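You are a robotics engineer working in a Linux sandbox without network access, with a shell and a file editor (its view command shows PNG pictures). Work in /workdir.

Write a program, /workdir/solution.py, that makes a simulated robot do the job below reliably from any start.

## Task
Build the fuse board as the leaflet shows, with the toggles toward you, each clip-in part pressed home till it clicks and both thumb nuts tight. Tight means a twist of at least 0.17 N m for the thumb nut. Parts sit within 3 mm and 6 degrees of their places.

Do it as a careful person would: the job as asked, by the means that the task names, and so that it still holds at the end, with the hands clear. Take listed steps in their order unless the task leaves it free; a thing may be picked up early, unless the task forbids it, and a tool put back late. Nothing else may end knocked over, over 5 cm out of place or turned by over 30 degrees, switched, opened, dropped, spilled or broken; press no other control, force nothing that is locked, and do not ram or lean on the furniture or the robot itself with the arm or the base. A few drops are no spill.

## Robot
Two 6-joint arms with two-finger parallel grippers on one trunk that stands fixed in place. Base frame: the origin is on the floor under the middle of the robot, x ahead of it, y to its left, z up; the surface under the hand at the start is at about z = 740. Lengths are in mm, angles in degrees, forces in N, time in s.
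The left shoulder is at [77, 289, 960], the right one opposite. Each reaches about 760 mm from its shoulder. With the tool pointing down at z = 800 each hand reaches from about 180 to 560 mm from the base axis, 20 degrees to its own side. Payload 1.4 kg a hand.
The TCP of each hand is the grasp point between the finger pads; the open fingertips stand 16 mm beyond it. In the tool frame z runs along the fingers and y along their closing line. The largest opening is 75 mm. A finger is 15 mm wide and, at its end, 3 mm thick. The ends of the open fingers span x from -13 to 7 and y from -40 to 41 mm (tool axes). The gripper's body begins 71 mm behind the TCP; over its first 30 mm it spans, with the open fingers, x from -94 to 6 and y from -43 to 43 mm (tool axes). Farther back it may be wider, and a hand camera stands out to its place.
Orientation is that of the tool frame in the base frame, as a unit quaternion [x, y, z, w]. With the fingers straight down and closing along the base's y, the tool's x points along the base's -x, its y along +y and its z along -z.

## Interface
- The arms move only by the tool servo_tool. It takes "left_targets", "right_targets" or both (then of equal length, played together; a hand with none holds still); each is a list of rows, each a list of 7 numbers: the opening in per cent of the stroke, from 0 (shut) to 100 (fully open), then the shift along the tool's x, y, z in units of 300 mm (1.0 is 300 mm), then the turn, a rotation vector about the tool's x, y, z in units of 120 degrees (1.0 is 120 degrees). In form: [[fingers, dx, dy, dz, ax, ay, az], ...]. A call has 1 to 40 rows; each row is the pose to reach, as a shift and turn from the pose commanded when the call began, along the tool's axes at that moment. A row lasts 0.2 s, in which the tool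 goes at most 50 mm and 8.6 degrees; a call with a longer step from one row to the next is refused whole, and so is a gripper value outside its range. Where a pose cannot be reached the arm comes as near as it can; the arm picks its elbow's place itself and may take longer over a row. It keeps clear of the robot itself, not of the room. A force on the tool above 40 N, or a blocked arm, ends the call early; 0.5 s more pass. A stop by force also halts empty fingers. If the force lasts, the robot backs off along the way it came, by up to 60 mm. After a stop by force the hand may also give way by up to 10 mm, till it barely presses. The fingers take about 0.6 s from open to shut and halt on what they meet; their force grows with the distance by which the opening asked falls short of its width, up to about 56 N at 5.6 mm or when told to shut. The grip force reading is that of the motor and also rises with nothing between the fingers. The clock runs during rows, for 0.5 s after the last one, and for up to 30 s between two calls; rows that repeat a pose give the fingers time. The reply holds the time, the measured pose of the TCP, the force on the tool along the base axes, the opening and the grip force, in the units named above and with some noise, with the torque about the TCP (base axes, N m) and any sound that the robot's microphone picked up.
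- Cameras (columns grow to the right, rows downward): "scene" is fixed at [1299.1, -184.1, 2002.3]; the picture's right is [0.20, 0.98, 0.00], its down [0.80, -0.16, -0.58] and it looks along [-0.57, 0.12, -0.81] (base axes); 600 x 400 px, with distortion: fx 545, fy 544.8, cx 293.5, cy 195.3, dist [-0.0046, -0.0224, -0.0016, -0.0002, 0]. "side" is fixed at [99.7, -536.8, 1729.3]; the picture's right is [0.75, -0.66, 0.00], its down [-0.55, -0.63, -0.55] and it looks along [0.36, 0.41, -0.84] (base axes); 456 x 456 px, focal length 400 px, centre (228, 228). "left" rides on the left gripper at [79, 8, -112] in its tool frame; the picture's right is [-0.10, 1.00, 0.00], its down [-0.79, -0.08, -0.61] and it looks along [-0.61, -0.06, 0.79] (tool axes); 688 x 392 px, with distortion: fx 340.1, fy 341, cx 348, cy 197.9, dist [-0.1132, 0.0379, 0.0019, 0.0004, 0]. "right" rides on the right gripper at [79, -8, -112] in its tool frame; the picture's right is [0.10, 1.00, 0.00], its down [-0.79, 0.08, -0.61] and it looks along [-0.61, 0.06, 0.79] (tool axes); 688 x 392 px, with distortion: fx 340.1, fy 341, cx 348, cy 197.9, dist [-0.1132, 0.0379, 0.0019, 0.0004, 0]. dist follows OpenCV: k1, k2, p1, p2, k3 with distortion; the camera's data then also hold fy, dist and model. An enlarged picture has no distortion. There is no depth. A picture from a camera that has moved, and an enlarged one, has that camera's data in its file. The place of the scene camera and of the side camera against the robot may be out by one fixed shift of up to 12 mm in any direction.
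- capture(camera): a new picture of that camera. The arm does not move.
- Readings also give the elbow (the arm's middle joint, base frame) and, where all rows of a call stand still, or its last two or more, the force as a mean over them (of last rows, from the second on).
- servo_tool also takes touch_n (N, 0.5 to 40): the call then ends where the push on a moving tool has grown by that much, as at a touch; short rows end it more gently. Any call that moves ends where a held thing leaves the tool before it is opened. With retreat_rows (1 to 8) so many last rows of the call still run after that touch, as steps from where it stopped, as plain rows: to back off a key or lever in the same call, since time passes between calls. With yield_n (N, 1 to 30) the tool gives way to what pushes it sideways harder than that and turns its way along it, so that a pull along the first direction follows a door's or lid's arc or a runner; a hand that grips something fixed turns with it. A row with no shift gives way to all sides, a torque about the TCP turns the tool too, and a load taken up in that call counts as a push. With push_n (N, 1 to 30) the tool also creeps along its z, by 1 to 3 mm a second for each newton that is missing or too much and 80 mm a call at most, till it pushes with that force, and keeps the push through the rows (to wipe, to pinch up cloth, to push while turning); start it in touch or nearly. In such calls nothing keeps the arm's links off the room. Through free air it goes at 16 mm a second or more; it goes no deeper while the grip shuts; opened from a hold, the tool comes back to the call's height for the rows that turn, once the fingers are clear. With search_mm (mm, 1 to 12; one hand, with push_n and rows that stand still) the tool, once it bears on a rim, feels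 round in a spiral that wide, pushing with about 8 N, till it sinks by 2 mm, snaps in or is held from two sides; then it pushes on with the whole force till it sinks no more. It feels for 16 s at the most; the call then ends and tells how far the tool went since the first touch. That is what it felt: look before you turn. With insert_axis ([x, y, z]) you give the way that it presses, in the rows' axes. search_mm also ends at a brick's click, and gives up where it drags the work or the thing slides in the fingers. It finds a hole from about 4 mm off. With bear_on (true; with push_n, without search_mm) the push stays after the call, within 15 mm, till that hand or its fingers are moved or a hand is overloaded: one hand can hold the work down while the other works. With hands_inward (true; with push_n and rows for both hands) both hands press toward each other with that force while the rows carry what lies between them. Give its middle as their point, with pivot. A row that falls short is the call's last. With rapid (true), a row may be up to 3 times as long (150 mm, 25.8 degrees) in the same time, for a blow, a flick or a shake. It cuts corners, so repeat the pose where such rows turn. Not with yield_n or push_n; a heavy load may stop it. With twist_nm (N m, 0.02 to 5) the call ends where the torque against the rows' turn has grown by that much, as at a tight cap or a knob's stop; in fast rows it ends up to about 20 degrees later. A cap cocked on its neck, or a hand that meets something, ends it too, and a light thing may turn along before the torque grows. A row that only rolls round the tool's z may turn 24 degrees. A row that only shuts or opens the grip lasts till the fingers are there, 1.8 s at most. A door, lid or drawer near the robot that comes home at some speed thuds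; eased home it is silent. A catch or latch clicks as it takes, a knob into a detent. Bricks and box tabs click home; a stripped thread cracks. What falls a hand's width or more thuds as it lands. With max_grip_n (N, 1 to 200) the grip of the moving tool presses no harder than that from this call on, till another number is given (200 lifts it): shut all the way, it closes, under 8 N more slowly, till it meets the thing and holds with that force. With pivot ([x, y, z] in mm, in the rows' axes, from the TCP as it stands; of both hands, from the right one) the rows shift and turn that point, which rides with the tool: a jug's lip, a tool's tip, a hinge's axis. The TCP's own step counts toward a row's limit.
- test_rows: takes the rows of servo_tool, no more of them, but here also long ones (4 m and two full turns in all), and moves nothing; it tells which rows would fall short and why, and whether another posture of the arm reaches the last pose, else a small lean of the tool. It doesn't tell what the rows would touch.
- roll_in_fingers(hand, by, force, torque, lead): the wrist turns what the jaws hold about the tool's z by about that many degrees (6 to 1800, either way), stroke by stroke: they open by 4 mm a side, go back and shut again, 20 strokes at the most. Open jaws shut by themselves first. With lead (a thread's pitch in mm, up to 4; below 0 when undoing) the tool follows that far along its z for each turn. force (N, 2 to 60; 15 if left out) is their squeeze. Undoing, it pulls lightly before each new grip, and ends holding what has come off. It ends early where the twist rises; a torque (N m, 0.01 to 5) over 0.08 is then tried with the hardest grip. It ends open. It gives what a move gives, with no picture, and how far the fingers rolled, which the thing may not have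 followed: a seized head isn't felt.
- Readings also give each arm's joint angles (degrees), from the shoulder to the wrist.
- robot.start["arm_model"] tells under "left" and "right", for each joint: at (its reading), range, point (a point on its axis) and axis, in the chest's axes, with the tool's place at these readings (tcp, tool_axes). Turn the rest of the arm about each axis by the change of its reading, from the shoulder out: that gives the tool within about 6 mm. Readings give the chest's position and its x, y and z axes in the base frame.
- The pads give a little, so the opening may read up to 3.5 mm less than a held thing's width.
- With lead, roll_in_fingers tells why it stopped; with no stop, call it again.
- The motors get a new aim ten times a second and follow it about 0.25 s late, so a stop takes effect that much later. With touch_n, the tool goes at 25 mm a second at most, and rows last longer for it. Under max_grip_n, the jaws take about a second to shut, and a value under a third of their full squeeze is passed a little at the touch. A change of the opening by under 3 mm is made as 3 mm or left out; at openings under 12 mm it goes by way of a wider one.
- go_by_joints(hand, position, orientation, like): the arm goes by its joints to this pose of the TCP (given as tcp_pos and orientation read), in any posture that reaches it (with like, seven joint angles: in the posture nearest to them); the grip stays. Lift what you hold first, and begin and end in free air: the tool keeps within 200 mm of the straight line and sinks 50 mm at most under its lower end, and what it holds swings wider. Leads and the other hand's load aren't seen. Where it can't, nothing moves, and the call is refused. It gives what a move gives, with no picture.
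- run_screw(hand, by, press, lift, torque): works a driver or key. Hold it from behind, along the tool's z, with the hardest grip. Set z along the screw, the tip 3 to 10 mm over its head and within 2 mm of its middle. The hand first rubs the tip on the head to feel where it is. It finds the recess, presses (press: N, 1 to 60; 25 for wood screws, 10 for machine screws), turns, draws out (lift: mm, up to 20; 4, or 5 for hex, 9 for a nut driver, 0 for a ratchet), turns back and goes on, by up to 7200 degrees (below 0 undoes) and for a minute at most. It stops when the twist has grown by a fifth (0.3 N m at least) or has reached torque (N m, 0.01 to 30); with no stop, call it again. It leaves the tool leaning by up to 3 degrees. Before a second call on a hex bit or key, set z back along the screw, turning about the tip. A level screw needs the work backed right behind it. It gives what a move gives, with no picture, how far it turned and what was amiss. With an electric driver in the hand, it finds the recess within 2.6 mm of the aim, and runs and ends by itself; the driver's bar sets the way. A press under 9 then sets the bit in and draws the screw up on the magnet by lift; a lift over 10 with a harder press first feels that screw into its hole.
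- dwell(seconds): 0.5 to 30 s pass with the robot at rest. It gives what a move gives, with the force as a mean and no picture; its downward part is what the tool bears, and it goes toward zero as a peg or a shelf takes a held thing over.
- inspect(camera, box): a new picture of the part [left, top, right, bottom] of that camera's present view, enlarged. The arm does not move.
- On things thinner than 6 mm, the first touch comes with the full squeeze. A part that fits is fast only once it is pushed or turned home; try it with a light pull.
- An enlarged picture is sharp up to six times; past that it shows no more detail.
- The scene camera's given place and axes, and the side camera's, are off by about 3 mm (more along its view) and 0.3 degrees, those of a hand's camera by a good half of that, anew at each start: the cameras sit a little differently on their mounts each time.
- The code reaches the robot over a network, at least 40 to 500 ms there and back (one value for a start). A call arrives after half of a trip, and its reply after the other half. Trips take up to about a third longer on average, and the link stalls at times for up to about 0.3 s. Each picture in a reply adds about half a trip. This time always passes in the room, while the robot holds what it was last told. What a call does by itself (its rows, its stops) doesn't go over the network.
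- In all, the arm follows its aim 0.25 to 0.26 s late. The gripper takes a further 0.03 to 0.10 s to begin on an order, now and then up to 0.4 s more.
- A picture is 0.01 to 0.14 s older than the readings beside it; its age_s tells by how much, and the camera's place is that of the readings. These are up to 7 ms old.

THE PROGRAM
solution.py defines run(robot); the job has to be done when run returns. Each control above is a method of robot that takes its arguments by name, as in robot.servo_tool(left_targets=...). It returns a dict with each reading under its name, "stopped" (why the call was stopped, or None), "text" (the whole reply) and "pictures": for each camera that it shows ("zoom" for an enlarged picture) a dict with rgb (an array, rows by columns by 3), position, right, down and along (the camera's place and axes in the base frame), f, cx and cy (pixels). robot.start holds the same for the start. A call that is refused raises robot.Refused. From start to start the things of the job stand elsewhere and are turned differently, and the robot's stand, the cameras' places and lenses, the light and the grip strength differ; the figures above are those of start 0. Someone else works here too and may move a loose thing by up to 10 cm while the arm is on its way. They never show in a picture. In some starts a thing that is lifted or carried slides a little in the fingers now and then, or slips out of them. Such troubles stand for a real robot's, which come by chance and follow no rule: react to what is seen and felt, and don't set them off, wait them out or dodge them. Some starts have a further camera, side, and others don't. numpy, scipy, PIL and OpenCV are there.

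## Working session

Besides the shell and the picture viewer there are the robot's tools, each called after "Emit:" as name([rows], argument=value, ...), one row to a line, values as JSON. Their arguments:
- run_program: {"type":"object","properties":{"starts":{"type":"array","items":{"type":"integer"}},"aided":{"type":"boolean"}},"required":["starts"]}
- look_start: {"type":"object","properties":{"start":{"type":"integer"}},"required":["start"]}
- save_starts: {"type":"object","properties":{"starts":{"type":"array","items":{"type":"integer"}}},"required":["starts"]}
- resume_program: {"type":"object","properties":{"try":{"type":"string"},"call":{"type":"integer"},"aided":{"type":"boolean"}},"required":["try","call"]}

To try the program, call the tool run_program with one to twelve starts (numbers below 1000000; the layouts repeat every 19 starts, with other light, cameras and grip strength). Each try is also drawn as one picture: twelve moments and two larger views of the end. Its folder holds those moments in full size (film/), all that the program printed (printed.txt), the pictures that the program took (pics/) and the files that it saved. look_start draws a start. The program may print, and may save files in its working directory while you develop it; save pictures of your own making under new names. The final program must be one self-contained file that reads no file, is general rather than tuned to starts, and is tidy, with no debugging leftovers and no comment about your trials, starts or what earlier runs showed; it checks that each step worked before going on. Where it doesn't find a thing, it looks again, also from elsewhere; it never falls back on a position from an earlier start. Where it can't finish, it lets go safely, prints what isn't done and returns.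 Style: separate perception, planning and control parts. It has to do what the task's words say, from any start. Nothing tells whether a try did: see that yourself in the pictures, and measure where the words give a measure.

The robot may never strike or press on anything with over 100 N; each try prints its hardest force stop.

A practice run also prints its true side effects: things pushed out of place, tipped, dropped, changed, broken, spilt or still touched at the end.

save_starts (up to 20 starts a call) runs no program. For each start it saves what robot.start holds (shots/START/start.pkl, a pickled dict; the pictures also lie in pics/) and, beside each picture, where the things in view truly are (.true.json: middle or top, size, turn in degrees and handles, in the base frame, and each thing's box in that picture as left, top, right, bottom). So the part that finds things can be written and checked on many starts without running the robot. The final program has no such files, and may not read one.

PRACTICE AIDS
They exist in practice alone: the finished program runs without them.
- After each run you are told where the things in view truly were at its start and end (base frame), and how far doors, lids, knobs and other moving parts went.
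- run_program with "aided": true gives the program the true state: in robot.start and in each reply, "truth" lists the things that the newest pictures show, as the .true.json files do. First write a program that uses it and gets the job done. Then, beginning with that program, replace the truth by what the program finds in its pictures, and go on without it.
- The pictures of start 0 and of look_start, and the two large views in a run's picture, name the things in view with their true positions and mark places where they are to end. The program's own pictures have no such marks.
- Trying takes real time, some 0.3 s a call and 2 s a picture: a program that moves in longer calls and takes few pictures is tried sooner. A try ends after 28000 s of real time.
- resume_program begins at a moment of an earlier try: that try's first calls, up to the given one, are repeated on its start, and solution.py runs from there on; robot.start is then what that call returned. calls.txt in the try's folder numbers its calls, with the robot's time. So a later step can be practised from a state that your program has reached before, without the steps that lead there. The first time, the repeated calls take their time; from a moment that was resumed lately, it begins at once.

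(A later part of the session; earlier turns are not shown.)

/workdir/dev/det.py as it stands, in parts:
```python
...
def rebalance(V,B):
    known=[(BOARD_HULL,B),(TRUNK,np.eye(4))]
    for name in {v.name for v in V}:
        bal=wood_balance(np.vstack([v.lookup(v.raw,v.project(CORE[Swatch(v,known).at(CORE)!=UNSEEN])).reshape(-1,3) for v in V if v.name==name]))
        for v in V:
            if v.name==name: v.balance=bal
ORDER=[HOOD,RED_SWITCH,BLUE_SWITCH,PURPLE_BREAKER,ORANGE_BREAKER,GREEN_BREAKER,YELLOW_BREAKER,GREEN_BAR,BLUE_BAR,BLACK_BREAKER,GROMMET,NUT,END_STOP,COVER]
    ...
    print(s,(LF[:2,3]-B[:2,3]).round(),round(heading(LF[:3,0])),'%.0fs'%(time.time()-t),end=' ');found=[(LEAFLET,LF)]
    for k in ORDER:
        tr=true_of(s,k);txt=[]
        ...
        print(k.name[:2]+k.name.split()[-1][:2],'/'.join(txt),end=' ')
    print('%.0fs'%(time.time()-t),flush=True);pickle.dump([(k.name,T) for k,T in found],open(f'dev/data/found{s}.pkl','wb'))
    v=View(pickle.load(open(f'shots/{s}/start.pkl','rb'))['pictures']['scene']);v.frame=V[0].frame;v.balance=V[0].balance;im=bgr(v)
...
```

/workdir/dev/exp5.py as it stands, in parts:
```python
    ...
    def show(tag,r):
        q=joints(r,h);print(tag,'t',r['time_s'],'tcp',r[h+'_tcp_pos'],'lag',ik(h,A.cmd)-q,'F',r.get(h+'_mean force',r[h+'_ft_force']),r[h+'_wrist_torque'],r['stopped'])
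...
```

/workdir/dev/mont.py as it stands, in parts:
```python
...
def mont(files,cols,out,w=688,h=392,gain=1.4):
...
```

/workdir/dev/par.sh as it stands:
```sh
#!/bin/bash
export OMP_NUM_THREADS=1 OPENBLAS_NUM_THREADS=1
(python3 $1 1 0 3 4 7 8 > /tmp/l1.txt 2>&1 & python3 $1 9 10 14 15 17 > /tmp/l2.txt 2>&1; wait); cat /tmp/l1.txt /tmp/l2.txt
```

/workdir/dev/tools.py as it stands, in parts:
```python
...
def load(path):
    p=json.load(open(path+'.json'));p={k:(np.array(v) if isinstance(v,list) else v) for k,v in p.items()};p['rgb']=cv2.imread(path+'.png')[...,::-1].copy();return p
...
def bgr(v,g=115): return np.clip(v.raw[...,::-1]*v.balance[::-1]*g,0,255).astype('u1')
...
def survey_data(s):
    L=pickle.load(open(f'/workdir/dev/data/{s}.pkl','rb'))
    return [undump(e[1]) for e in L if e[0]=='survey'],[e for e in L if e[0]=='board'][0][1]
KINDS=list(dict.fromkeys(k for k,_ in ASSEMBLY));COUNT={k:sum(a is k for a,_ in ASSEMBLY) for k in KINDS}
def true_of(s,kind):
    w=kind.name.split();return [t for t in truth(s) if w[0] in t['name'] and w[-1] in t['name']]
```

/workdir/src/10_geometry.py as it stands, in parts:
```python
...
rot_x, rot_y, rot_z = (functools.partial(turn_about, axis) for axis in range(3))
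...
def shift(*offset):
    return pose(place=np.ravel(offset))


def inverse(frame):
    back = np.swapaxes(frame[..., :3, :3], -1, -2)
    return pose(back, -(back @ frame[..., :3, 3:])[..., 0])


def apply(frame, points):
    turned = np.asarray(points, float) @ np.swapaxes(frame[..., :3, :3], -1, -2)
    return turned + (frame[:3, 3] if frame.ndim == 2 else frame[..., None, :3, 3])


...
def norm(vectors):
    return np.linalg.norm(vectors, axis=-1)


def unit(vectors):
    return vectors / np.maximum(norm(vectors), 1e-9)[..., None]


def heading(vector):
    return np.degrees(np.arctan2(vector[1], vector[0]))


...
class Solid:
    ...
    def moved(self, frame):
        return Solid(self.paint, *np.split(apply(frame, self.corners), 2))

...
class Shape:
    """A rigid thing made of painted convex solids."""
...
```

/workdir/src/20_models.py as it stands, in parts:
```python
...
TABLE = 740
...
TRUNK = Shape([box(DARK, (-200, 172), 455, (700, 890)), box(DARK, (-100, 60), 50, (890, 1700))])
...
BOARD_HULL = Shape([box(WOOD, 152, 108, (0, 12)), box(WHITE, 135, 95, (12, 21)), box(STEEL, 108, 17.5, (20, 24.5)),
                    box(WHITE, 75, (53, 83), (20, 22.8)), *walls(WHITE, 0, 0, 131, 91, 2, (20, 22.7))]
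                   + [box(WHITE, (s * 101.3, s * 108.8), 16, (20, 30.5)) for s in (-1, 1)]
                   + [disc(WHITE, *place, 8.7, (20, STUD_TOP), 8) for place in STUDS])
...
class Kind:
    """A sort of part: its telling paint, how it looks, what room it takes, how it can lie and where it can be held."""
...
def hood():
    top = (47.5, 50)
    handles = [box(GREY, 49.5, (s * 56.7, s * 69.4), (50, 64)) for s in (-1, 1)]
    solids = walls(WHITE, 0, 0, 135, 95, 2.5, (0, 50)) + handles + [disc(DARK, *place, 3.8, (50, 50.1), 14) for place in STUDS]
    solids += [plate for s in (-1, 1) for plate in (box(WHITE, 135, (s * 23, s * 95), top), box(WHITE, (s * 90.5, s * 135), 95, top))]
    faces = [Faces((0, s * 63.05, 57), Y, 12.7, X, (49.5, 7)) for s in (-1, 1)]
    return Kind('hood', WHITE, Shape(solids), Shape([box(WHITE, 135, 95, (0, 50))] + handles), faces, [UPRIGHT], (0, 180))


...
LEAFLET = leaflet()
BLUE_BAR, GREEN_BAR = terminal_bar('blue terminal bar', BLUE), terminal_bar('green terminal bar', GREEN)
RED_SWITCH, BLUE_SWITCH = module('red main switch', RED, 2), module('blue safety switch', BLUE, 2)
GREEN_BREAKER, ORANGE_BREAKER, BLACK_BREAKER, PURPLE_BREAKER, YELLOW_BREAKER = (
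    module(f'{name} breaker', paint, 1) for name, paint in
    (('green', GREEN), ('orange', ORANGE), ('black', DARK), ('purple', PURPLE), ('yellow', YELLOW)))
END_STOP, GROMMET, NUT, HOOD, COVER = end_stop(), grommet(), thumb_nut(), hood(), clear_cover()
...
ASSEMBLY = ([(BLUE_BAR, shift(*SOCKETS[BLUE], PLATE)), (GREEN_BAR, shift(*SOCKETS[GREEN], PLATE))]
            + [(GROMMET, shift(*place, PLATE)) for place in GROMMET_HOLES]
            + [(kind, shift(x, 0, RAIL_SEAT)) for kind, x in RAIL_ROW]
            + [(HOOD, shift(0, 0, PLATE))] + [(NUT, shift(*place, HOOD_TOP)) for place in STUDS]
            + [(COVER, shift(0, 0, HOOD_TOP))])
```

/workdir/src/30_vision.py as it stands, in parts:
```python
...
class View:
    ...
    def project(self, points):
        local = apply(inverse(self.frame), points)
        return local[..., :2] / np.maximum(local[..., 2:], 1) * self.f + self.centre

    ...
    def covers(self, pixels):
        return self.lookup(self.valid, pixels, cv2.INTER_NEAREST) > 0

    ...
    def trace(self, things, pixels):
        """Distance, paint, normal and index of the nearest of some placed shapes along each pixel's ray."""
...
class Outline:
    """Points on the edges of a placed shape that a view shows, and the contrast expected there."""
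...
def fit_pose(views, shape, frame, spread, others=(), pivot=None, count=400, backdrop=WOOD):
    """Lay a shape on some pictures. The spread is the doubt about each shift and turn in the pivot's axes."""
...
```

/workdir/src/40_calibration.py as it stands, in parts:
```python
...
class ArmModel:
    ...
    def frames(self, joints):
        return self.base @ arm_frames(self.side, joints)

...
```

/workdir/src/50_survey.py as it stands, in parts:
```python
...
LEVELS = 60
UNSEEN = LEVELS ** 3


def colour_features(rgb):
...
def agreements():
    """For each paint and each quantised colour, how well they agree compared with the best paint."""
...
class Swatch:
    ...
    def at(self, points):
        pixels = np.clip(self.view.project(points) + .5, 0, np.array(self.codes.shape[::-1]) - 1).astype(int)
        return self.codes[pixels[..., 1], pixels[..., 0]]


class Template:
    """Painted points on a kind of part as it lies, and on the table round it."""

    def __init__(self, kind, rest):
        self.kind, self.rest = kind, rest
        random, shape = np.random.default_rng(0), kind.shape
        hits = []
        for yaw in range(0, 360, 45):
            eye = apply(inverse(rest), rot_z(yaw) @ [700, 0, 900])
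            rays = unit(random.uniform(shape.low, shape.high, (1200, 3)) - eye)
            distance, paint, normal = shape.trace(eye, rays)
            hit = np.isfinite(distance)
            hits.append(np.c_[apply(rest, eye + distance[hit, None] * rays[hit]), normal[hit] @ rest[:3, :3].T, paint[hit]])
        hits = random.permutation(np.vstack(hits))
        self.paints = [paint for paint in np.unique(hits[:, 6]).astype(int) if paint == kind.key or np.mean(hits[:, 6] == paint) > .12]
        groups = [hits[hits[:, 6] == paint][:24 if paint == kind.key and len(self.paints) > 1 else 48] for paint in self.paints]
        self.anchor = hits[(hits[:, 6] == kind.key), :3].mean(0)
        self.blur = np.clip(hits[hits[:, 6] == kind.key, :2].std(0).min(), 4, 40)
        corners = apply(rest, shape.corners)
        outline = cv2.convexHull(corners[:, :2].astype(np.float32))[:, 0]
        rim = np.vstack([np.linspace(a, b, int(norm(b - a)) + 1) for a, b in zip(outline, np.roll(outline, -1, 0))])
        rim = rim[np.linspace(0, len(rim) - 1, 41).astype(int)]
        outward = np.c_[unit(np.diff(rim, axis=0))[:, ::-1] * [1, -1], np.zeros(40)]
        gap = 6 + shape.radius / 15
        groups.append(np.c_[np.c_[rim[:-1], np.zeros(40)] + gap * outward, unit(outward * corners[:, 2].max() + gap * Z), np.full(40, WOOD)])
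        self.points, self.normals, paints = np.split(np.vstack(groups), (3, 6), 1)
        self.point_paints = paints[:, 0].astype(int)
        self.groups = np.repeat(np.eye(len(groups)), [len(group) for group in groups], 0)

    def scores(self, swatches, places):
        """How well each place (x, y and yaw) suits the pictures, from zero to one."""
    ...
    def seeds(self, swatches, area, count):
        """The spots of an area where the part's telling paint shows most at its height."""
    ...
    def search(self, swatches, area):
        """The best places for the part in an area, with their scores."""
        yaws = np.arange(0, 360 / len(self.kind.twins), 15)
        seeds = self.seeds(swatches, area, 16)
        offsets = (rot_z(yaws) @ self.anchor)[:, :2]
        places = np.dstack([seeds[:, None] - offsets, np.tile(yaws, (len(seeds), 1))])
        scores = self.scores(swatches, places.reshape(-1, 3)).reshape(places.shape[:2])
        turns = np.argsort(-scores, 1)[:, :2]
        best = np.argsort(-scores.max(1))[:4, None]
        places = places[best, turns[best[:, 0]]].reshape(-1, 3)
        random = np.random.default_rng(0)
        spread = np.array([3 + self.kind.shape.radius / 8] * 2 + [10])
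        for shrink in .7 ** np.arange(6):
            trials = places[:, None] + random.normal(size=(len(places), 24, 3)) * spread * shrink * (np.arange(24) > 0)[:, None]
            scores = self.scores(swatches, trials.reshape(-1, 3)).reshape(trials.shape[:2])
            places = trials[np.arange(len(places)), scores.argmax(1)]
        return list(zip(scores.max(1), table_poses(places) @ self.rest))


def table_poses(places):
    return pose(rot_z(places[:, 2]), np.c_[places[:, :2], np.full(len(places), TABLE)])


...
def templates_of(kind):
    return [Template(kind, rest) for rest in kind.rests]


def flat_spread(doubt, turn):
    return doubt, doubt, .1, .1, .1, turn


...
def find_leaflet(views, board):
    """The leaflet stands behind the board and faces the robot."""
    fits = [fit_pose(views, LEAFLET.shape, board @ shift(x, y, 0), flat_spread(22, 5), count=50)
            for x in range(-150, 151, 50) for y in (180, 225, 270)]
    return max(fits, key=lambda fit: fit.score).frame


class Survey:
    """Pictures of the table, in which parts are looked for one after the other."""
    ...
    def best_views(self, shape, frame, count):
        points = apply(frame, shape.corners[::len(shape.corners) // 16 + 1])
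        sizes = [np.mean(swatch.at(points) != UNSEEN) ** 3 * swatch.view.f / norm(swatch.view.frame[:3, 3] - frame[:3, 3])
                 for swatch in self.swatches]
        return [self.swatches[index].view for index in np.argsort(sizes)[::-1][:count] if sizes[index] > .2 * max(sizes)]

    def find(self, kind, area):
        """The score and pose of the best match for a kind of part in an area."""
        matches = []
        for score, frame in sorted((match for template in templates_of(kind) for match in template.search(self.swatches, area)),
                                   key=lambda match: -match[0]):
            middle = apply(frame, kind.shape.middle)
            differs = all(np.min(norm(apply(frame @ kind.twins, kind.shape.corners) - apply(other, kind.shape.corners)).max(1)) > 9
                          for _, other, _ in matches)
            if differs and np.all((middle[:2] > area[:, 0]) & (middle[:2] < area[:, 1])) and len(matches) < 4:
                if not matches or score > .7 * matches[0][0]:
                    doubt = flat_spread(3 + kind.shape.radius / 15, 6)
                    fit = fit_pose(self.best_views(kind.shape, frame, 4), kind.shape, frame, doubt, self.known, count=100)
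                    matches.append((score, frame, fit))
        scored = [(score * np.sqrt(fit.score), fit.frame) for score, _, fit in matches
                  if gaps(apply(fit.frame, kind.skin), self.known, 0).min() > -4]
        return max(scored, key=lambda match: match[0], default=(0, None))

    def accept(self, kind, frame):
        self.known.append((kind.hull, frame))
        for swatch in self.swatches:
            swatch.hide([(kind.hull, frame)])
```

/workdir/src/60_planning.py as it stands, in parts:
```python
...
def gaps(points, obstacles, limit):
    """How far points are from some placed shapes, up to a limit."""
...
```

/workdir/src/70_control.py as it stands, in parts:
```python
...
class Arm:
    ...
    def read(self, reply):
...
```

View /workdir/dev/a.png

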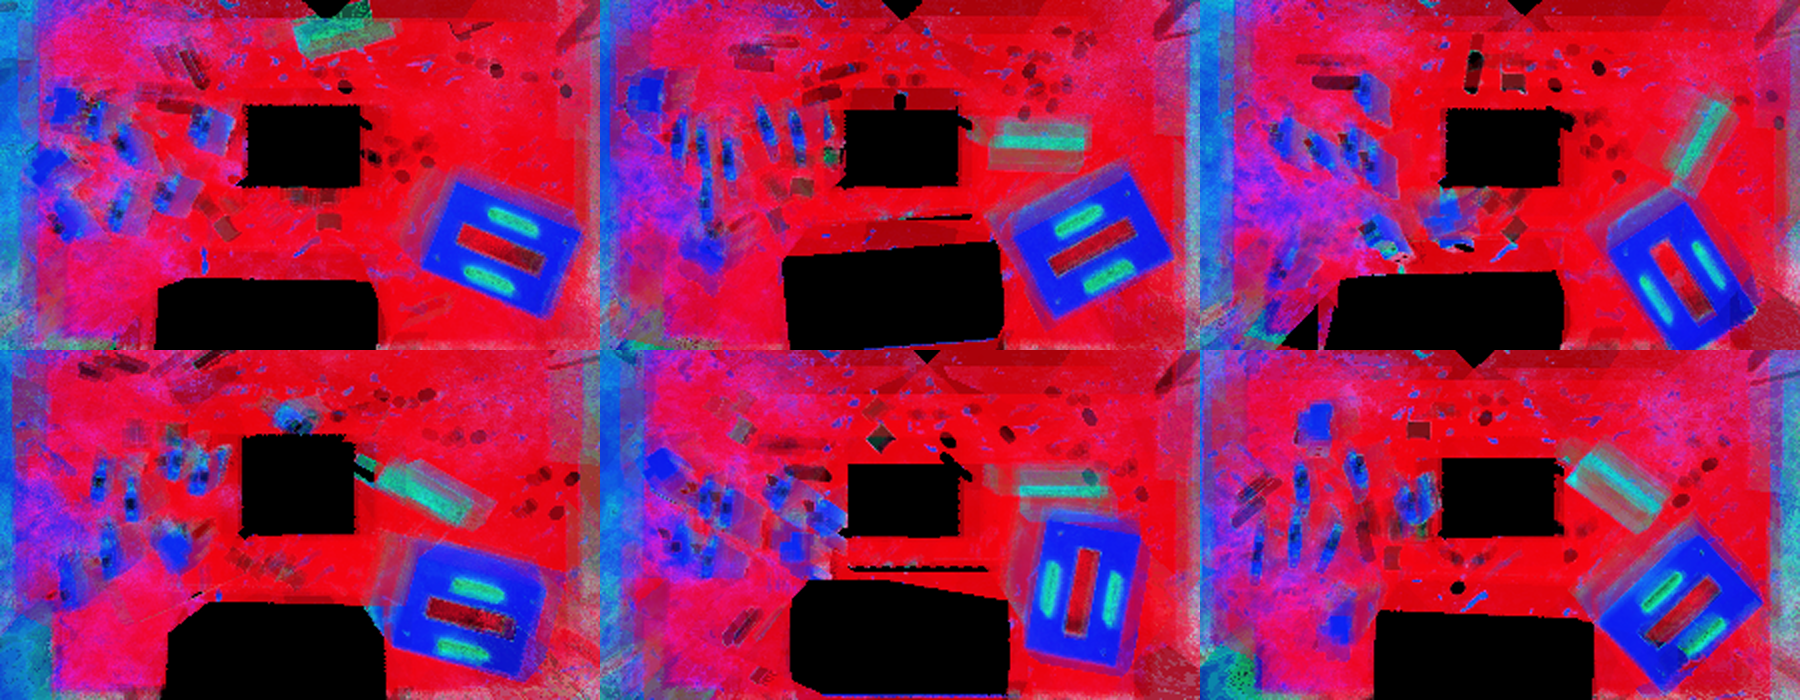

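```bash
cd /workdir && python3 - <<'EOF'
p='src/50_survey.py';s=open(p).read()
s=s.replace('''        self.anchor = hits[(hits[:, 6] == kind.key), :3].mean(0)
        self.blur = np.clip(hits[hits[:, 6] == kind.key, :2].std(0).min(), 4, 40)
''','''        mark = max((solid for solid in shape.solids if solid.paint == kind.key), key=lambda solid: np.ptp(solid.corners, axis=0).sum())
        telling = hits[(hits[:, 6] == kind.key) & (Shape([mark]).gaps(apply(inverse(rest), hits[:, :3]), 9) < 8), :3]
        self.anchor, self.blur = telling.mean(0), max(4, np.sqrt(telling[:, :2].std(0).prod()))
''')
s=s.replace("yaws = np.arange(0, 360 / len(self.kind.twins), 15)","yaws = np.arange(0, 360, 15) if len(self.kind.twins) < 3 else np.zeros(1)")
open(p,'w').write(s)
p='src/20_models.py';s=open(p).read()
s=s.replace("Kind('hood', WHITE,","Kind('hood', GREY,")
open(p,'w').write(s)
EOF
FP=1 NOSIDE=1 dev/par.sh dev/det.py
```

```text
1 [263. -68.] -91 1s hoho 75/fp0 resw 35(50!!!)/fp0 blsw 57/fp16 pubr 70/fp27 orbr 74/fp20 grbr 72/fp45 yebr 63/fp15 grba 55/fp0 blba 51/fp0 blbr 58/NONE/fp0 grgr 75/70/60/fp29 thnu 75/66/fp31 enst 62(5)/56/fp25 clco 58/fp0 16s
0 [187. -23.] -85 1s hoho 64/fp0 resw 51/fp13 blsw 58/fp19 pubr 68/fp11 orbr 72/fp18 grbr 71/fp21 yebr 65/fp18 grba 66/fp0 blba 52/fp0 blbr 60/59/fp15 grgr 65/63/63/fp23 thnu 74/64/fp21 enst 70/68/fp15 clco 53/fp0 15s
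3 [240. -66.] -83 1s hoho 62/fp20 resw 47/fp11 blsw 56/fp31 pubr 67/fp49 orbr 75/fp25 grbr 63/fp20 yebr 58/fp16 grba 54/fp46 blba 41/fp0 blbr 67/64/fp0 grgr 80/72/57/fp21 thnu 87/68/fp25 enst 62(4)/49(7)/fp29 clco 57/fp0 14s
4 [ 236. -105.] -89 1s hoho 60/fp0 resw 60/fp12 blsw 42(22!!!)/fp22 pubr 36(14!!!)/fp0 orbr 35(44!!!)/fp0 grbr 71/fp19 yebr 58/fp19 grba 45/fp49 blba 30(9!!!)/fp0 blbr 54/53/fp16 grgr 77/62/54/fp19 thnu 72/69/fp20 enst 74/61/fp25 clco 59/fp0 15s
7 [254. -49.] -92 1s hoho 66/fp0 resw 71/fp16 blsw 67/fp22 pubr 68/fp13 orbr 63/fp0 grbr 69/fp22 yebr 41(5)/fp28 grba 48/fp35 blba 44/fp0 blbr 63/62/fp0 grgr 68/61/61/fp26 thnu 79/71/fp24 enst 65/55(6)/fp25 clco 71/fp28 15s
8 [253. -69.] -90 1s hoho 59/fp0 resw 65/fp26 blsw 56/fp19 pubr 67/fp14 orbr 68/fp25 grbr 60/fp22 yebr 58/fp14 grba 63/fp18 blba 37/fp11 blbr 61/60/fp19 grgr 69/64/60/fp29 thnu 82/70/fp25 enst 74/57/fp24 clco 57/fp0 13s
9 [ 262. -119.] -90 1s hoho 61/fp17 resw 17(1037!!!)/fp9 blsw 73/fp15 pubr 67/fp10 orbr 80/fp18 grbr 74/fp18 yebr 69/fp20 grba 51/fp0 blba 54/fp0 blbr 65/64/fp0 grgr 54/54/51/fp0 thnu 74/71/fp35 enst 71/63/fp23 clco 54/fp0 14s
10 [260. -68.] -90 1s hoho 65(5)/fp0 resw 37(253!!!)/fp11 blsw 26(642!!!)/fp0 pubr 63/fp11 orbr 61(4)/fp26 grbr 53(5)/fp27 yebr 67(5)/fp16 grba 36(11!!!)/fp27 blba NONE/fp0 blbr 57(4)/NONE/fp0 grgr 77/56/53/fp27 thnu 68/65/fp36 enst 56/56/fp31 clco 55/fp0 15s
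14 [182.  -2.] -90 1s hoho 61/fp0 resw 53/fp12 blsw 12(376!!!)/fp18 pubr 55/fp10 orbr 66/fp16 grbr 76/fp17 yebr 54/fp16 grba 53/fp0 blba 36/fp0 blbr 61/NONE/fp0 grgr 59/55/50/fp25 thnu 76/83/fp82 enst 69/47(6)/fp16 clco 60/fp37 16s
15 [188. -26.] -94 1s hoho 75/fp0 resw 63/fp7 blsw 72/fp21 pubr 63/fp0 orbr 66/fp23 grbr 67/fp19 yebr 69/fp16 grba 50/fp9 blba 50/fp0 blbr 64/63/fp0 grgr 66/62/61/fp28 thnu 72/70/fp69 enst 57/52(5)/fp44 clco 61/fp0 15s
17 [218. -31.] -92 1s hoho 58/fp0 resw 58/fp0 blsw 62/fp27 pubr 64/fp0 orbr 77/fp18 grbr 65/fp49 yebr 59/fp18 grba 59/fp0 blba 43(4)/fp32 blbr 56/56/fp22 grgr 62/57/54/fp0 thnu 79/78/fp32 enst 75/55/fp18 clco 63/fp16 16s
```

```bash
cd /workdir && cat > /tmp/h.py <<'EOF'
exec(open('/workdir/dev/det.py').read().split("if __name__")[0])
ims=[]
for s,k in ((1,RED_SWITCH),(9,RED_SWITCH),(10,RED_SWITCH),(10,BLUE_SWITCH),(14,BLUE_SWITCH),(4,BLUE_SWITCH),(4,BLUE_BAR),(10,BLUE_BAR)):
    V,B=survey_data(s);V=[v for v in V if v.name!='side'];rebalance(V,B);S=Survey(V,[(BOARD_HULL,B),(TRUNK,np.eye(4))])
    LF=find_leaflet(S.best_views(LEAFLET.shape,B@shift(0,225,0),5),B);S.accept(LEAFLET,LF);area=B[:2,3:]+[[-300,400],[-600,600]]
    t=true_of(s,k)[0];print(s,k.name,t['centre'],t['tilt']);best=(0,)
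    for T in templates_of(k):
        P=np.array([[*t['centre'][:2],y] for y in range(0,360,4)]);sc=T.scores(S.swatches,P);F=table_poses(P)[sc.argmax()];a=apply(F,T.anchor)
        d=norm(T.seeds(S.swatches,area,16)-a[:2]);print('    %.2f'%sc.max(),'seed',d.argmin(),'%.0f'%d.min(),[(round(float(a),2),int(norm(f[:2,3]-(F@T.rest)[:2,3]))) for a,f in sorted(T.search(S.swatches,area),key=lambda r:-r[0])][:4])
        if sc.max()>best[0]: best=(sc.max(),F@T.rest)
    vs=S.best_views(k.shape,best[1],4);f=fit_pose(vs,k.shape,best[1],flat_spread(3+k.shape.radius/15,6),S.known,count=100);print('    edge %.2f'%f.score,apply(f.frame,k.shape.middle))
    for v in (vs+vs+vs+vs)[:4]:
        im=bgr(v);c=v.project(np.array(t['centre']));r=60*v.f/norm(v.frame[:3,3]-t['centre']);sc=100/r;im=cv2.warpAffine(im,np.array([[sc,0,100-sc*c[0]],[0,sc,100-sc*c[1]]]),(200,200))
        for p in Outline(v,k.shape,f.frame,count=100).pixels: cv2.circle(im,tuple(((p-c)*sc+100).astype(int)),1,(0,0,255),-1)
        ims.append(im)
mont(ims,8,'dev/a.png',200,200,1)
EOF
python3 /tmp/h.py
```

```text
1 red main switch [397.0, -534.0, 758.0] 90
    0.22 seed 15 58 [(0.52, 78), (0.51, 77), (0.5, 61), (0.49, 97)]
    0.64 seed 0 5 [(0.78, 122), (0.76, 87), (0.52, 1270), (0.52, 1275)]
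    0.73 seed 0 2 [(0.79, 107), (0.79, 108), (0.54, 1285), (0.54, 1287)]
    edge 0.42 [ 396.14 -533.54  757.67]
9 red main switch [797.0, -389.0, 758.0] 90
    0.30 seed 14 140 [(0.53, 554), (0.53, 553), (0.53, 539), (0.52, 538)]
    0.41 seed 15 383 [(0.61, 653), (0.6, 647), (0.6, 647), (0.58, 677)]
    0.39 seed 9 726 [(0.57, 639), (0.57, 652), (0.53, 724), (0.51, 763)]
    edge 0.15 [ 812.61 -388.51  757.8 ]
10 red main switch [671.0, -318.0, 758.0] 90
    0.32 seed 1 452 [(0.51, 914), (0.5, 914), (0.5, 894), (0.5, 903)]
    0.50 seed 12 15 [(0.48, 611), (0.48, 611), (0.48, 613), (0.48, 607)]
    0.56 seed 10 13 [(0.5, 573), (0.49, 572), (0.49, 930), (0.49, 294)]
    edge 0.58 [ 669.16 -321.81  757.76]
10 blue safety switch [736.0, -559.0, 758.0] 90
    0.30 seed 1 118 [(0.66, 635), (0.58, 643), (0.48, 85), (0.48, 103)]
    0.70 seed 0 4 [(0.8, 84), (0.79, 87), (0.56, 633), (0.55, 628)]
    0.80 seed 0 2 [(0.81, 3), (0.81, 4), (0.53, 700), (0.53, 644)]
    edge 0.60 [ 732.65 -564.34  757.77]
14 blue safety switch [420.0, -555.0, 758.0] 90
    0.30 seed 0 342 [(0.55, 333), (0.53, 336), (0.49, 1131), (0.48, 1134)]
    0.43 seed 5 17 [(0.54, 409), (0.54, 456), (0.53, 483), (0.52, 438)]
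    0.50 seed 5 12 [(0.55, 334), (0.55, 328), (0.55, 331), (0.54, 334)]
    edge 0.46 [ 418.62 -558.03  757.7 ]
4 blue safety switch [656.0, -294.0, 776.0] 0
    0.82 seed 1 6 [(0.86, 22), (0.85, 19), (0.52, 350), (0.5, 835)]
    0.51 seed 1 19 [(0.64, 133), (0.64, 134), (0.56, 384), (0.56, 393)]
    0.52 seed 1 18 [(0.64, 154), (0.64, 156), (0.61, 35), (0.6, 34)]
    edge 0.62 [ 656.19 -294.58  776.4 ]
4 blue terminal bar [296.0, -142.0, 747.0] 90
    0.45 seed 0 17 [(0.46, 12), (0.43, 8), (0.32, 920), (0.32, 373)]
    0.57 seed 0 13 [(0.54, 4), (0.54, 7), (0.36, 269), (0.34, 253)]
    edge 0.55 [ 297.34 -140.94  746.98]
10 blue terminal bar [305.0, -131.0, 747.0] 90
    0.46 seed 0 12 [(0.52, 4), (0.5, 3), (0.46, 18), (0.44, 19)]
    0.60 seed 0 18 [(0.82, 7), (0.82, 6), (0.32, 577), (0.32, 577)]
    edge 0.28 [ 304.08 -127.61  746.99]
```

View /workdir/dev/a.png

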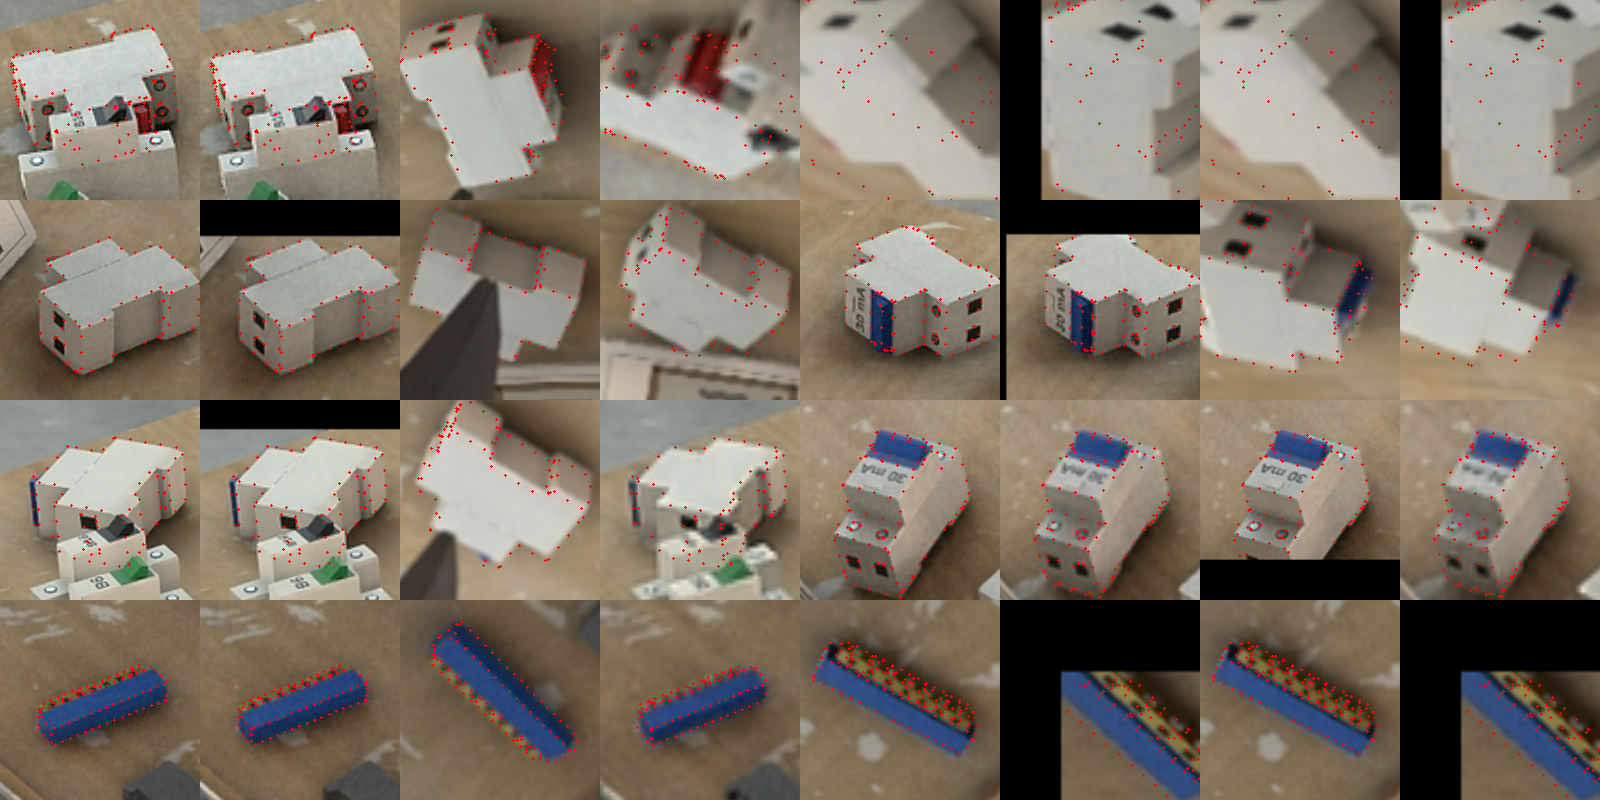

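```bash
cd /workdir && python3 - <<'EOF'
p='src/50_survey.py';s=open(p).read()
a=s.index('class Template:');b=s.index('def table_poses')
s=s[:a]+'''SIGHTS = rot_z(np.arange(16) * 22.5) @ rot_y(np.arange(5)[:, None] * 15 + 7.5) @ Z


class Template:
    """Painted points on a kind of part as it lies and in the air round it, and from where each can be seen."""

    def __init__(self, kind, rest):
        self.kind, self.rest = kind, rest
        random, shape = np.random.default_rng(0), Shape([solid.moved(rest) for solid in kind.shape.solids])
        eyes = shape.middle + 1500 * SIGHTS.reshape(-1, 3)
        hits = []
        for eye in eyes[::5]:
            rays = unit(random.uniform(shape.low, shape.high, (600, 3)) - eye)
            distance, paint, normal = shape.trace(eye, rays)
            hit = np.isfinite(distance)
            hits.append(np.c_[eye + distance[hit, None] * rays[hit], normal[hit], paint[hit]])
        hits = random.permutation(np.vstack(hits))
        paints = [paint for paint in np.unique(hits[:, 6]).astype(int) if paint == kind.key or np.mean(hits[:, 6] == paint) > .12]
        self.marks = [self.mark(shape, hits[hits[:, 6] == paint], paint) for paint in paints]
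        groups = [hits[hits[:, 6] == paint][:24 if paint == kind.key and len(paints) > 1 else 48] for paint in paints]
        points, normals, _ = np.split(np.vstack(groups), (3, 6), 1)
        facing = [(shape.trace(eye, unit(points - eye))[0] > norm(points - eye) - .5) * np.sum(normals * unit(eye - points), 1) for eye in eyes]
        air, gap = random.uniform(shape.low - [15, 15, 0], shape.high + [15, 15, 0], (4000, 3)), 4 + shape.radius / 30
        air = air[np.abs(shape.gaps(air, 30) - gap - 1) < 1][:80]
        lines = air + np.multiply.outer(np.linspace(-1.5, 1.5, 31) * shape.radius, SIGHTS.reshape(-1, 1, 3))
        clear = shape.gaps(lines.reshape(-1, 3), gap).reshape(lines.shape[:3]).min(0) > gap - 1
        self.points, self.weights = np.vstack([points, air]), np.c_[np.maximum(facing, 0), clear].reshape(*SIGHTS.shape[:2], -1)
        sizes = [len(group) for group in groups + [air]]
        self.paints, self.groups = np.repeat(paints + [WOOD], sizes), np.repeat(np.eye(len(sizes)), sizes, 0)

    @staticmethod
    def mark(shape, hits, paint):
        """The middle and the size of the largest patch of a paint."""
        patches = [hits[Shape([solid]).gaps(hits[:, :3], 9) < 8, :3] for solid in shape.solids if solid.paint == paint]
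        patch = max(patches, key=len)
        return paint, np.median(patch, 0), max(4, np.sqrt(patch[:, :2].std(0).prod()))

    def shares(self, swatches, frames):
        """For some poses on the table, how much of each paint agrees with the pictures and how much is seen."""
        points = apply(frames, self.points)
        agreed, seen = np.zeros((2, *points.shape[:2]))
        for swatch in swatches:
            near = np.nonzero(swatch.view.covers(swatch.view.project(frames[:, :3, 3])) | (self.kind.shape.radius > 80))[0]
            codes = swatch.at(points[near])
            x, y, z = unit(apply(inverse(frames[near]), swatch.view.frame[None, :3, 3])[:, 0]).T
            steep, round_about = np.degrees(np.arccos(z)) // 15, np.round(heading((x, y)) / 22.5) % 16
            weights = self.weights[np.minimum(steep, 4).astype(int), round_about.astype(int)] * (codes != UNSEEN)
            agreed[near] += weights * agreements()[self.paints, codes]
            seen[near] += weights
        return agreed @ self.groups, seen @ self.groups

    def scores(self, swatches, places):
        """How well each place (x, y and yaw) suits the pictures, from zero to one."""
        agreed, seen = self.shares(swatches, table_poses(places.reshape(-1, 3)))
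        return np.exp(np.log((agreed + 1.5) / (seen + 4)).mean(1)).reshape(places.shape[:-1])

    def seeds(self, swatches, area):
        """Places, at all yaws, that put a patch of paint where the pictures show most of it."""
        yaws = np.arange(0, 360, 15) if len(self.kind.twins) < 3 else np.zeros(1)
        places = []
        for paint, middle, size in self.marks:
            grid = np.stack(np.meshgrid(*(np.arange(*limits, size / 1.5) for limits in area), TABLE + middle[2], indexing='ij'), -1)[:, :, 0]
            codes = np.array([swatch.at(grid) for swatch in swatches])
            share = agreements()[paint, codes].sum(0) / ((codes != UNSEEN).sum(0) + .5 + len(swatches) / 20)
            share = cv2.GaussianBlur(share, (0, 0), 1.2)
            peaks = share == cv2.dilate(share, np.ones((5, 5)))
            spots = grid[peaks][np.argsort(-share[peaks])[:12], :2]
            places.append(np.dstack([spots[:, None] - (rot_z(yaws) @ middle)[:, :2], np.tile(yaws, (len(spots), 1))]))
        return np.vstack(places)

    def search(self, swatches, area):
        """The best poses for the part in an area, with their scores."""
        places = self.seeds(swatches, area)
        scores = self.scores(swatches, places)
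        best = np.argsort(-scores.max(1))[:6, None]
        places = places[best, np.argsort(-scores, 1)[best[:, 0], :3]].reshape(-1, 3)
        random = np.random.default_rng(0)
        spread = np.array([3 + self.kind.shape.radius / 8] * 2 + [10])
        for shrink in .75 ** np.arange(7):
            trials = places[:, None] + random.normal(size=(len(places), 24, 3)) * spread * shrink * (np.arange(24) > 0)[:, None]
            scores = self.scores(swatches, trials)
            kept = np.argsort(-scores.max(1))[:max(6, len(places) - 4)]
            places, scores = trials[kept, scores[kept].argmax(1)], scores[kept].max(1)
        return list(zip(scores, table_poses(places) @ self.rest))


'''+s[b:]
s+='''
    def find_all(self, kinds, area):
        """Find one part for each entry of a list of kinds, the large ones first."""
        found = []
        for _, alike in itertools.groupby(sorted(kinds, key=lambda kind: -kind.shape.radius), lambda kind: kind.shape.radius):
            alike, matches = list(alike), {}
            while alike:
                for kind in set(alike) - set(matches):
                    matches[kind] = self.find(kind, area)
                kind = max(matches, key=lambda kind: matches[kind][0])
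                score, frame = matches.pop(kind)
                alike.remove(kind)
                if score > LEAST_MATCH:
                    found.append((kind, frame, score))
                    self.accept(kind, frame)
                    matches = {kind: match for kind, match in matches.items() if match[0] > .55 and self.has_room(kind, match[1])}
        return found
'''
s=s.replace('''        scored = [(score * np.sqrt(fit.score), fit.frame) for score, _, fit in matches
                  if gaps(apply(fit.frame, kind.skin), self.known, 0).min() > -4]
        return max(scored, key=lambda match: match[0], default=(0, None))
''','''        scored = [(score * np.sqrt(fit.score), fit.frame) for score, _, fit in matches if self.has_room(kind, fit.frame)]
        return max(scored, key=lambda match: match[0], default=(0, None))

    def has_room(self, kind, frame):
        return gaps(apply(frame, kind.skin), self.known, 0).min() > -4
''')
s=s.replace("UNSEEN = LEVELS ** 3\n","UNSEEN = LEVELS ** 3\nLEAST_MATCH = .3\n")
open(p,'w').write(s)
p='dev/det.py';s=open(p).read()
a=s.index("    for k in ORDER");b=s.index("    print('%.0fs'%(time.time()-t),flush")
s=s[:a]+'''    R=S.find_all([k for k,_ in ASSEMBLY],area);found+=[r[:2] for r in R]
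    for k in ORDER:
        tr=true_of(s,k);txt=[]
        for kk,T,sc in R:
            if kk is not k: continue
            m=apply(T,k.shape.middle);e=min([norm(m-t['centre']) for t in tr]) if tr else -1
            txt.append('%d'%(sc*100)+('(%d%s)'%(e,'!!!'*int(e>8)) if e>5 else ''))
        txt+=['NONE']*(COUNT[k]-len(txt))
        if os.environ.get('FP'): txt.append('f%d'%(S.find(k,area)[0]*100))
        print(k.name[:2]+k.name.split()[-1][:2],'/'.join(txt),end=' ')
'''+s[b:]
open(p,'w').write(s)
EOF
FP=1 NOSIDE=1 dev/par.sh dev/det.py
```

```text
1 [263. -68.] -91 1s hoho 73/f0 resw 51/f11 blsw NONE/f53 pubr 68/f0 orbr 70/f0 grbr 66/f15 yebr 60/f51 grba 56/f44 blba 51/f0 blbr 63/57/f0 grgr 75/69/60/f27 thnu 76/68/f32 enst 60(6)/56/f17 clco 57/f0 23s
0 [187. -23.] -85 1s hoho 61/f0 resw 56/f16 blsw 62/f0 pubr 72/f23 orbr 71/f22 grbr 68/f23 yebr 74/f0 grba 69/f0 blba 56/f0 blbr 55/65/f0 grgr 61/61/55/f28 thnu 76/66/f17 enst 72/68/f24 clco 52/f0 18s
3 [240. -66.] -83 1s hoho 58/f0 resw 54/f12 blsw 54/f13 pubr 65/f47 orbr 69/f16 grbr 62/f13 yebr 55/f18 grba 56/f41 blba 45/f34 blbr 65/59/f0 grgr 79/73/59/f24 thnu 86/71/f26 enst 71/51/f26 clco 57/f0 19s
4 [ 236. -105.] -89 1s hoho 57/f0 resw 57/f17 blsw 65/f17 pubr 55/f49 orbr 70/f15 grbr 70/f0 yebr 55/f14 grba 48/f0 blba NONE/f0 blbr 51/53/f17 grgr 75/53/47/f54 thnu 71/70/f38 enst 65/52(6)/f18 clco 60/f0 26s
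7 [254. -49.] -92 1s hoho 61/f0 resw 69/f20 blsw 67/f19 pubr 68/f16 orbr 64/f18 grbr 68/f15 yebr 41(6)/f0 grba 51/f38 blba 48/f0 blbr 60/35(25!!!)/f0 grgr 67/64/62/f0 thnu 79/72/f70 enst 65/57/f24 clco 71/f0 23s
8 [253. -69.] -90 1s hoho 56/f0 resw 67/f18 blsw 53/f17 pubr 66/f17 orbr 67/f16 grbr 59/f15 yebr 58/f21 grba 64/f0 blba 43/f0 blbr 65/58/f0 grgr 69/65/59/f24 thnu 82/61/f26 enst 58/72/f29 clco 53/f0 18s
9 [ 262. -119.] -90 1s hoho 57/f0 resw 46/f11 blsw 74/f10 pubr 70/f18 orbr 77/f0 grbr 65/f0 yebr 65/f15 grba 57/f0 blba 56/f0 blbr 64/60/f0 grgr 58/55/55/f21 thnu 75/73/f28 enst 70/55(6)/f15 clco 55/f0 20s
10 [260. -68.] -90 1s hoho 58(5)/f16 resw 53/f27 blsw 64(6)/f18 pubr 63/f16 orbr 60/f21 grbr 48(5)/f19 yebr 61(5)/f0 grba 35(11!!!)/f25 blba 59/f33 blbr 52/NONE/f19 grgr 76/57/53/f42 thnu 70/68/f54 enst 69/58/f0 clco 58/f0 29s
14 [182.  -2.] -90 1s hoho 63/f0 resw 66/f0 blsw 54/f0 pubr 64/f0 orbr 69/f18 grbr 70/f0 yebr 59/f15 grba 54/f0 blba 35(5)/f24 blbr 57/57/f0 grgr 58/58/55/f25 thnu 76/65/f74 enst 69/47(6)/f16 clco 60/f0 22s
15 [188. -26.] -94 1s hoho 71/f0 resw 63/f0 blsw 72/f17 pubr 63/f14 orbr 65/f18 grbr 63/f15 yebr 62/f24 grba 58/f0 blba 50/f0 blbr 61/59/f0 grgr 65/61/61/f25 thnu 73/70/f64 enst 72/57/f58 clco 60/f0 20s
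17 [218. -31.] -92 1s hoho 53/f0 resw 63/f0 blsw 62/f0 pubr 62/f0 orbr 72/f24 grbr 65/f18 yebr 62/f0 grba 60/f0 blba 45/f0 blbr 57/57/f0 grgr 63/56/53/f0 thnu 79/78/f58 enst 74/64/f12 clco 70/f38 26s
```

```bash
cd /workdir && cat > dev/show.py <<'EOF'
exec(open('/workdir/dev/det.py').read().split("if __name__")[0])
KN={k.name:k for k in KINDS+[LEAFLET]}
def crops(vs,k,F,n=4,size=180):
    out=[]
    for v in vs[:n]:
        m=apply(F,k.shape.middle);im=bgr(v);c=v.project(m);r=(k.shape.radius+15)*v.f/norm(v.frame[:3,3]-m);h=size/2;sc=h/r;im=cv2.warpAffine(im,np.array([[sc,0,h-sc*c[0]],[0,sc,h-sc*c[1]]]),(size,size))
        for p in Outline(v,k.shape,F,count=100).pixels: cv2.circle(im,tuple(((p-c)*sc+h).astype(int)),1,(0,0,255),-1)
        cv2.putText(im,v.name,(2,10),0,.4,(0,255,255));out.append(im)
    return out+[np.zeros((size,size,3),'u1')]*(n-len(out))
def setup(s,skip=()):
    V,B=survey_data(s);V=[v for v in V if v.name!='side'];rebalance(V,B);S=Survey(V,[(BOARD_HULL,B),(TRUNK,np.eye(4))])
    for n,T in pickle.load(open(f'dev/data/found{s}.pkl','rb')):
        if KN[n] not in skip: S.accept(KN[n],T)
    return S,B[:2,3:]+[[-300,400],[-600,600]]
EOF
cat > /tmp/h.py <<'EOF'
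exec(open('/workdir/dev/show.py').read());ims=[]
for s,k,sk in ((14,NUT,0),(7,NUT,0),(15,END_STOP,0),(1,GREEN_BAR,0),(1,YELLOW_BREAKER,0),(4,GROMMET,0),(10,GREEN_BAR,1),(4,BLUE_BAR,1),(7,BLACK_BREAKER,1),(14,BLUE_BAR,1)):
    S,area=setup(s,[k]*sk);sc,F=S.find(k,area)
    if F is None:
        r=sorted([m for t in templates_of(k) for m in t.search(S.swatches,area)],key=lambda m:-m[0]);F=r[0][1];print([(round(a,2),b[:2,3].round()) for a,b in r])
    print(s,k.name,sc,F[:3,3],[t['centre'] for t in true_of(s,k)]);ims+=crops(S.best_views(k.shape,F,4),k,F)
mont(ims,8,'dev/a.png',180,180,1)
EOF
python3 /tmp/h.py
```

```text
14 thumb nut 0.7402146478883012 [323.26   1.58 740.1 ] []
7 thumb nut 0.7044392496665504 [379.94 111.67 740.14] []
15 end stop 0.5836019152740274 [ 337.99 -213.79  744.9 ] [[357.0, -223.0, 745.0], [262.0, -300.0, 745.0]]
1 green terminal bar 0.44776970798815224 [ 388.63 -341.55  747.  ] [[379.0, -340.0, 747.0]]
1 yellow breaker 0.5118763233878652 [ 476.66 -399.58  739.93] [[632.0, -518.0, 776.0]]
4 grommet 0.5426141518319862 [439.   122.12 740.  ] [[289.0, 126.0, 752.0], [516.0, 171.0, 752.0], [444.0, 123.0, 752.0]]
10 green terminal bar 0.35888379627163064 [ 304.94 -550.23  746.97] [[310.0, -547.0, 747.0]]
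[(np.float64(0.65), array([ 659., -289.])), (np.float64(0.64), array([ 659., -290.])), (np.float64(0.64), array([ 659., -291.])), (np.float64(0.64), array([ 480., -356.])), (np.float64(0.63), array([ 482., -355.])), (np.float64(0.63), array([ 486., -356.])), (np.float64(0.61), array([ 599., -133.])), (np.float64(0.6), array([ 480., -324.])), (np.float64(0.59), array([ 598., -140.])), (np.float64(0.58), array([ 598., -138.])), (np.float64(0.57), array([ 476., -329.])), (np.float64(0.57), array([ 476., -329.]))]
4 blue terminal bar 0 [ 658.99 -288.7   747.  ] [[296.0, -142.0, 747.0]]
7 black breaker 0.6098174677303133 [ 497.37 -351.2   739.96] [[499.0, -352.0, 776.0], [653.0, -336.0, 776.0]]
14 blue terminal bar 0.353348448823755 [ 791.26 -382.06  746.91] [[803.0, -370.0, 747.0]]
```

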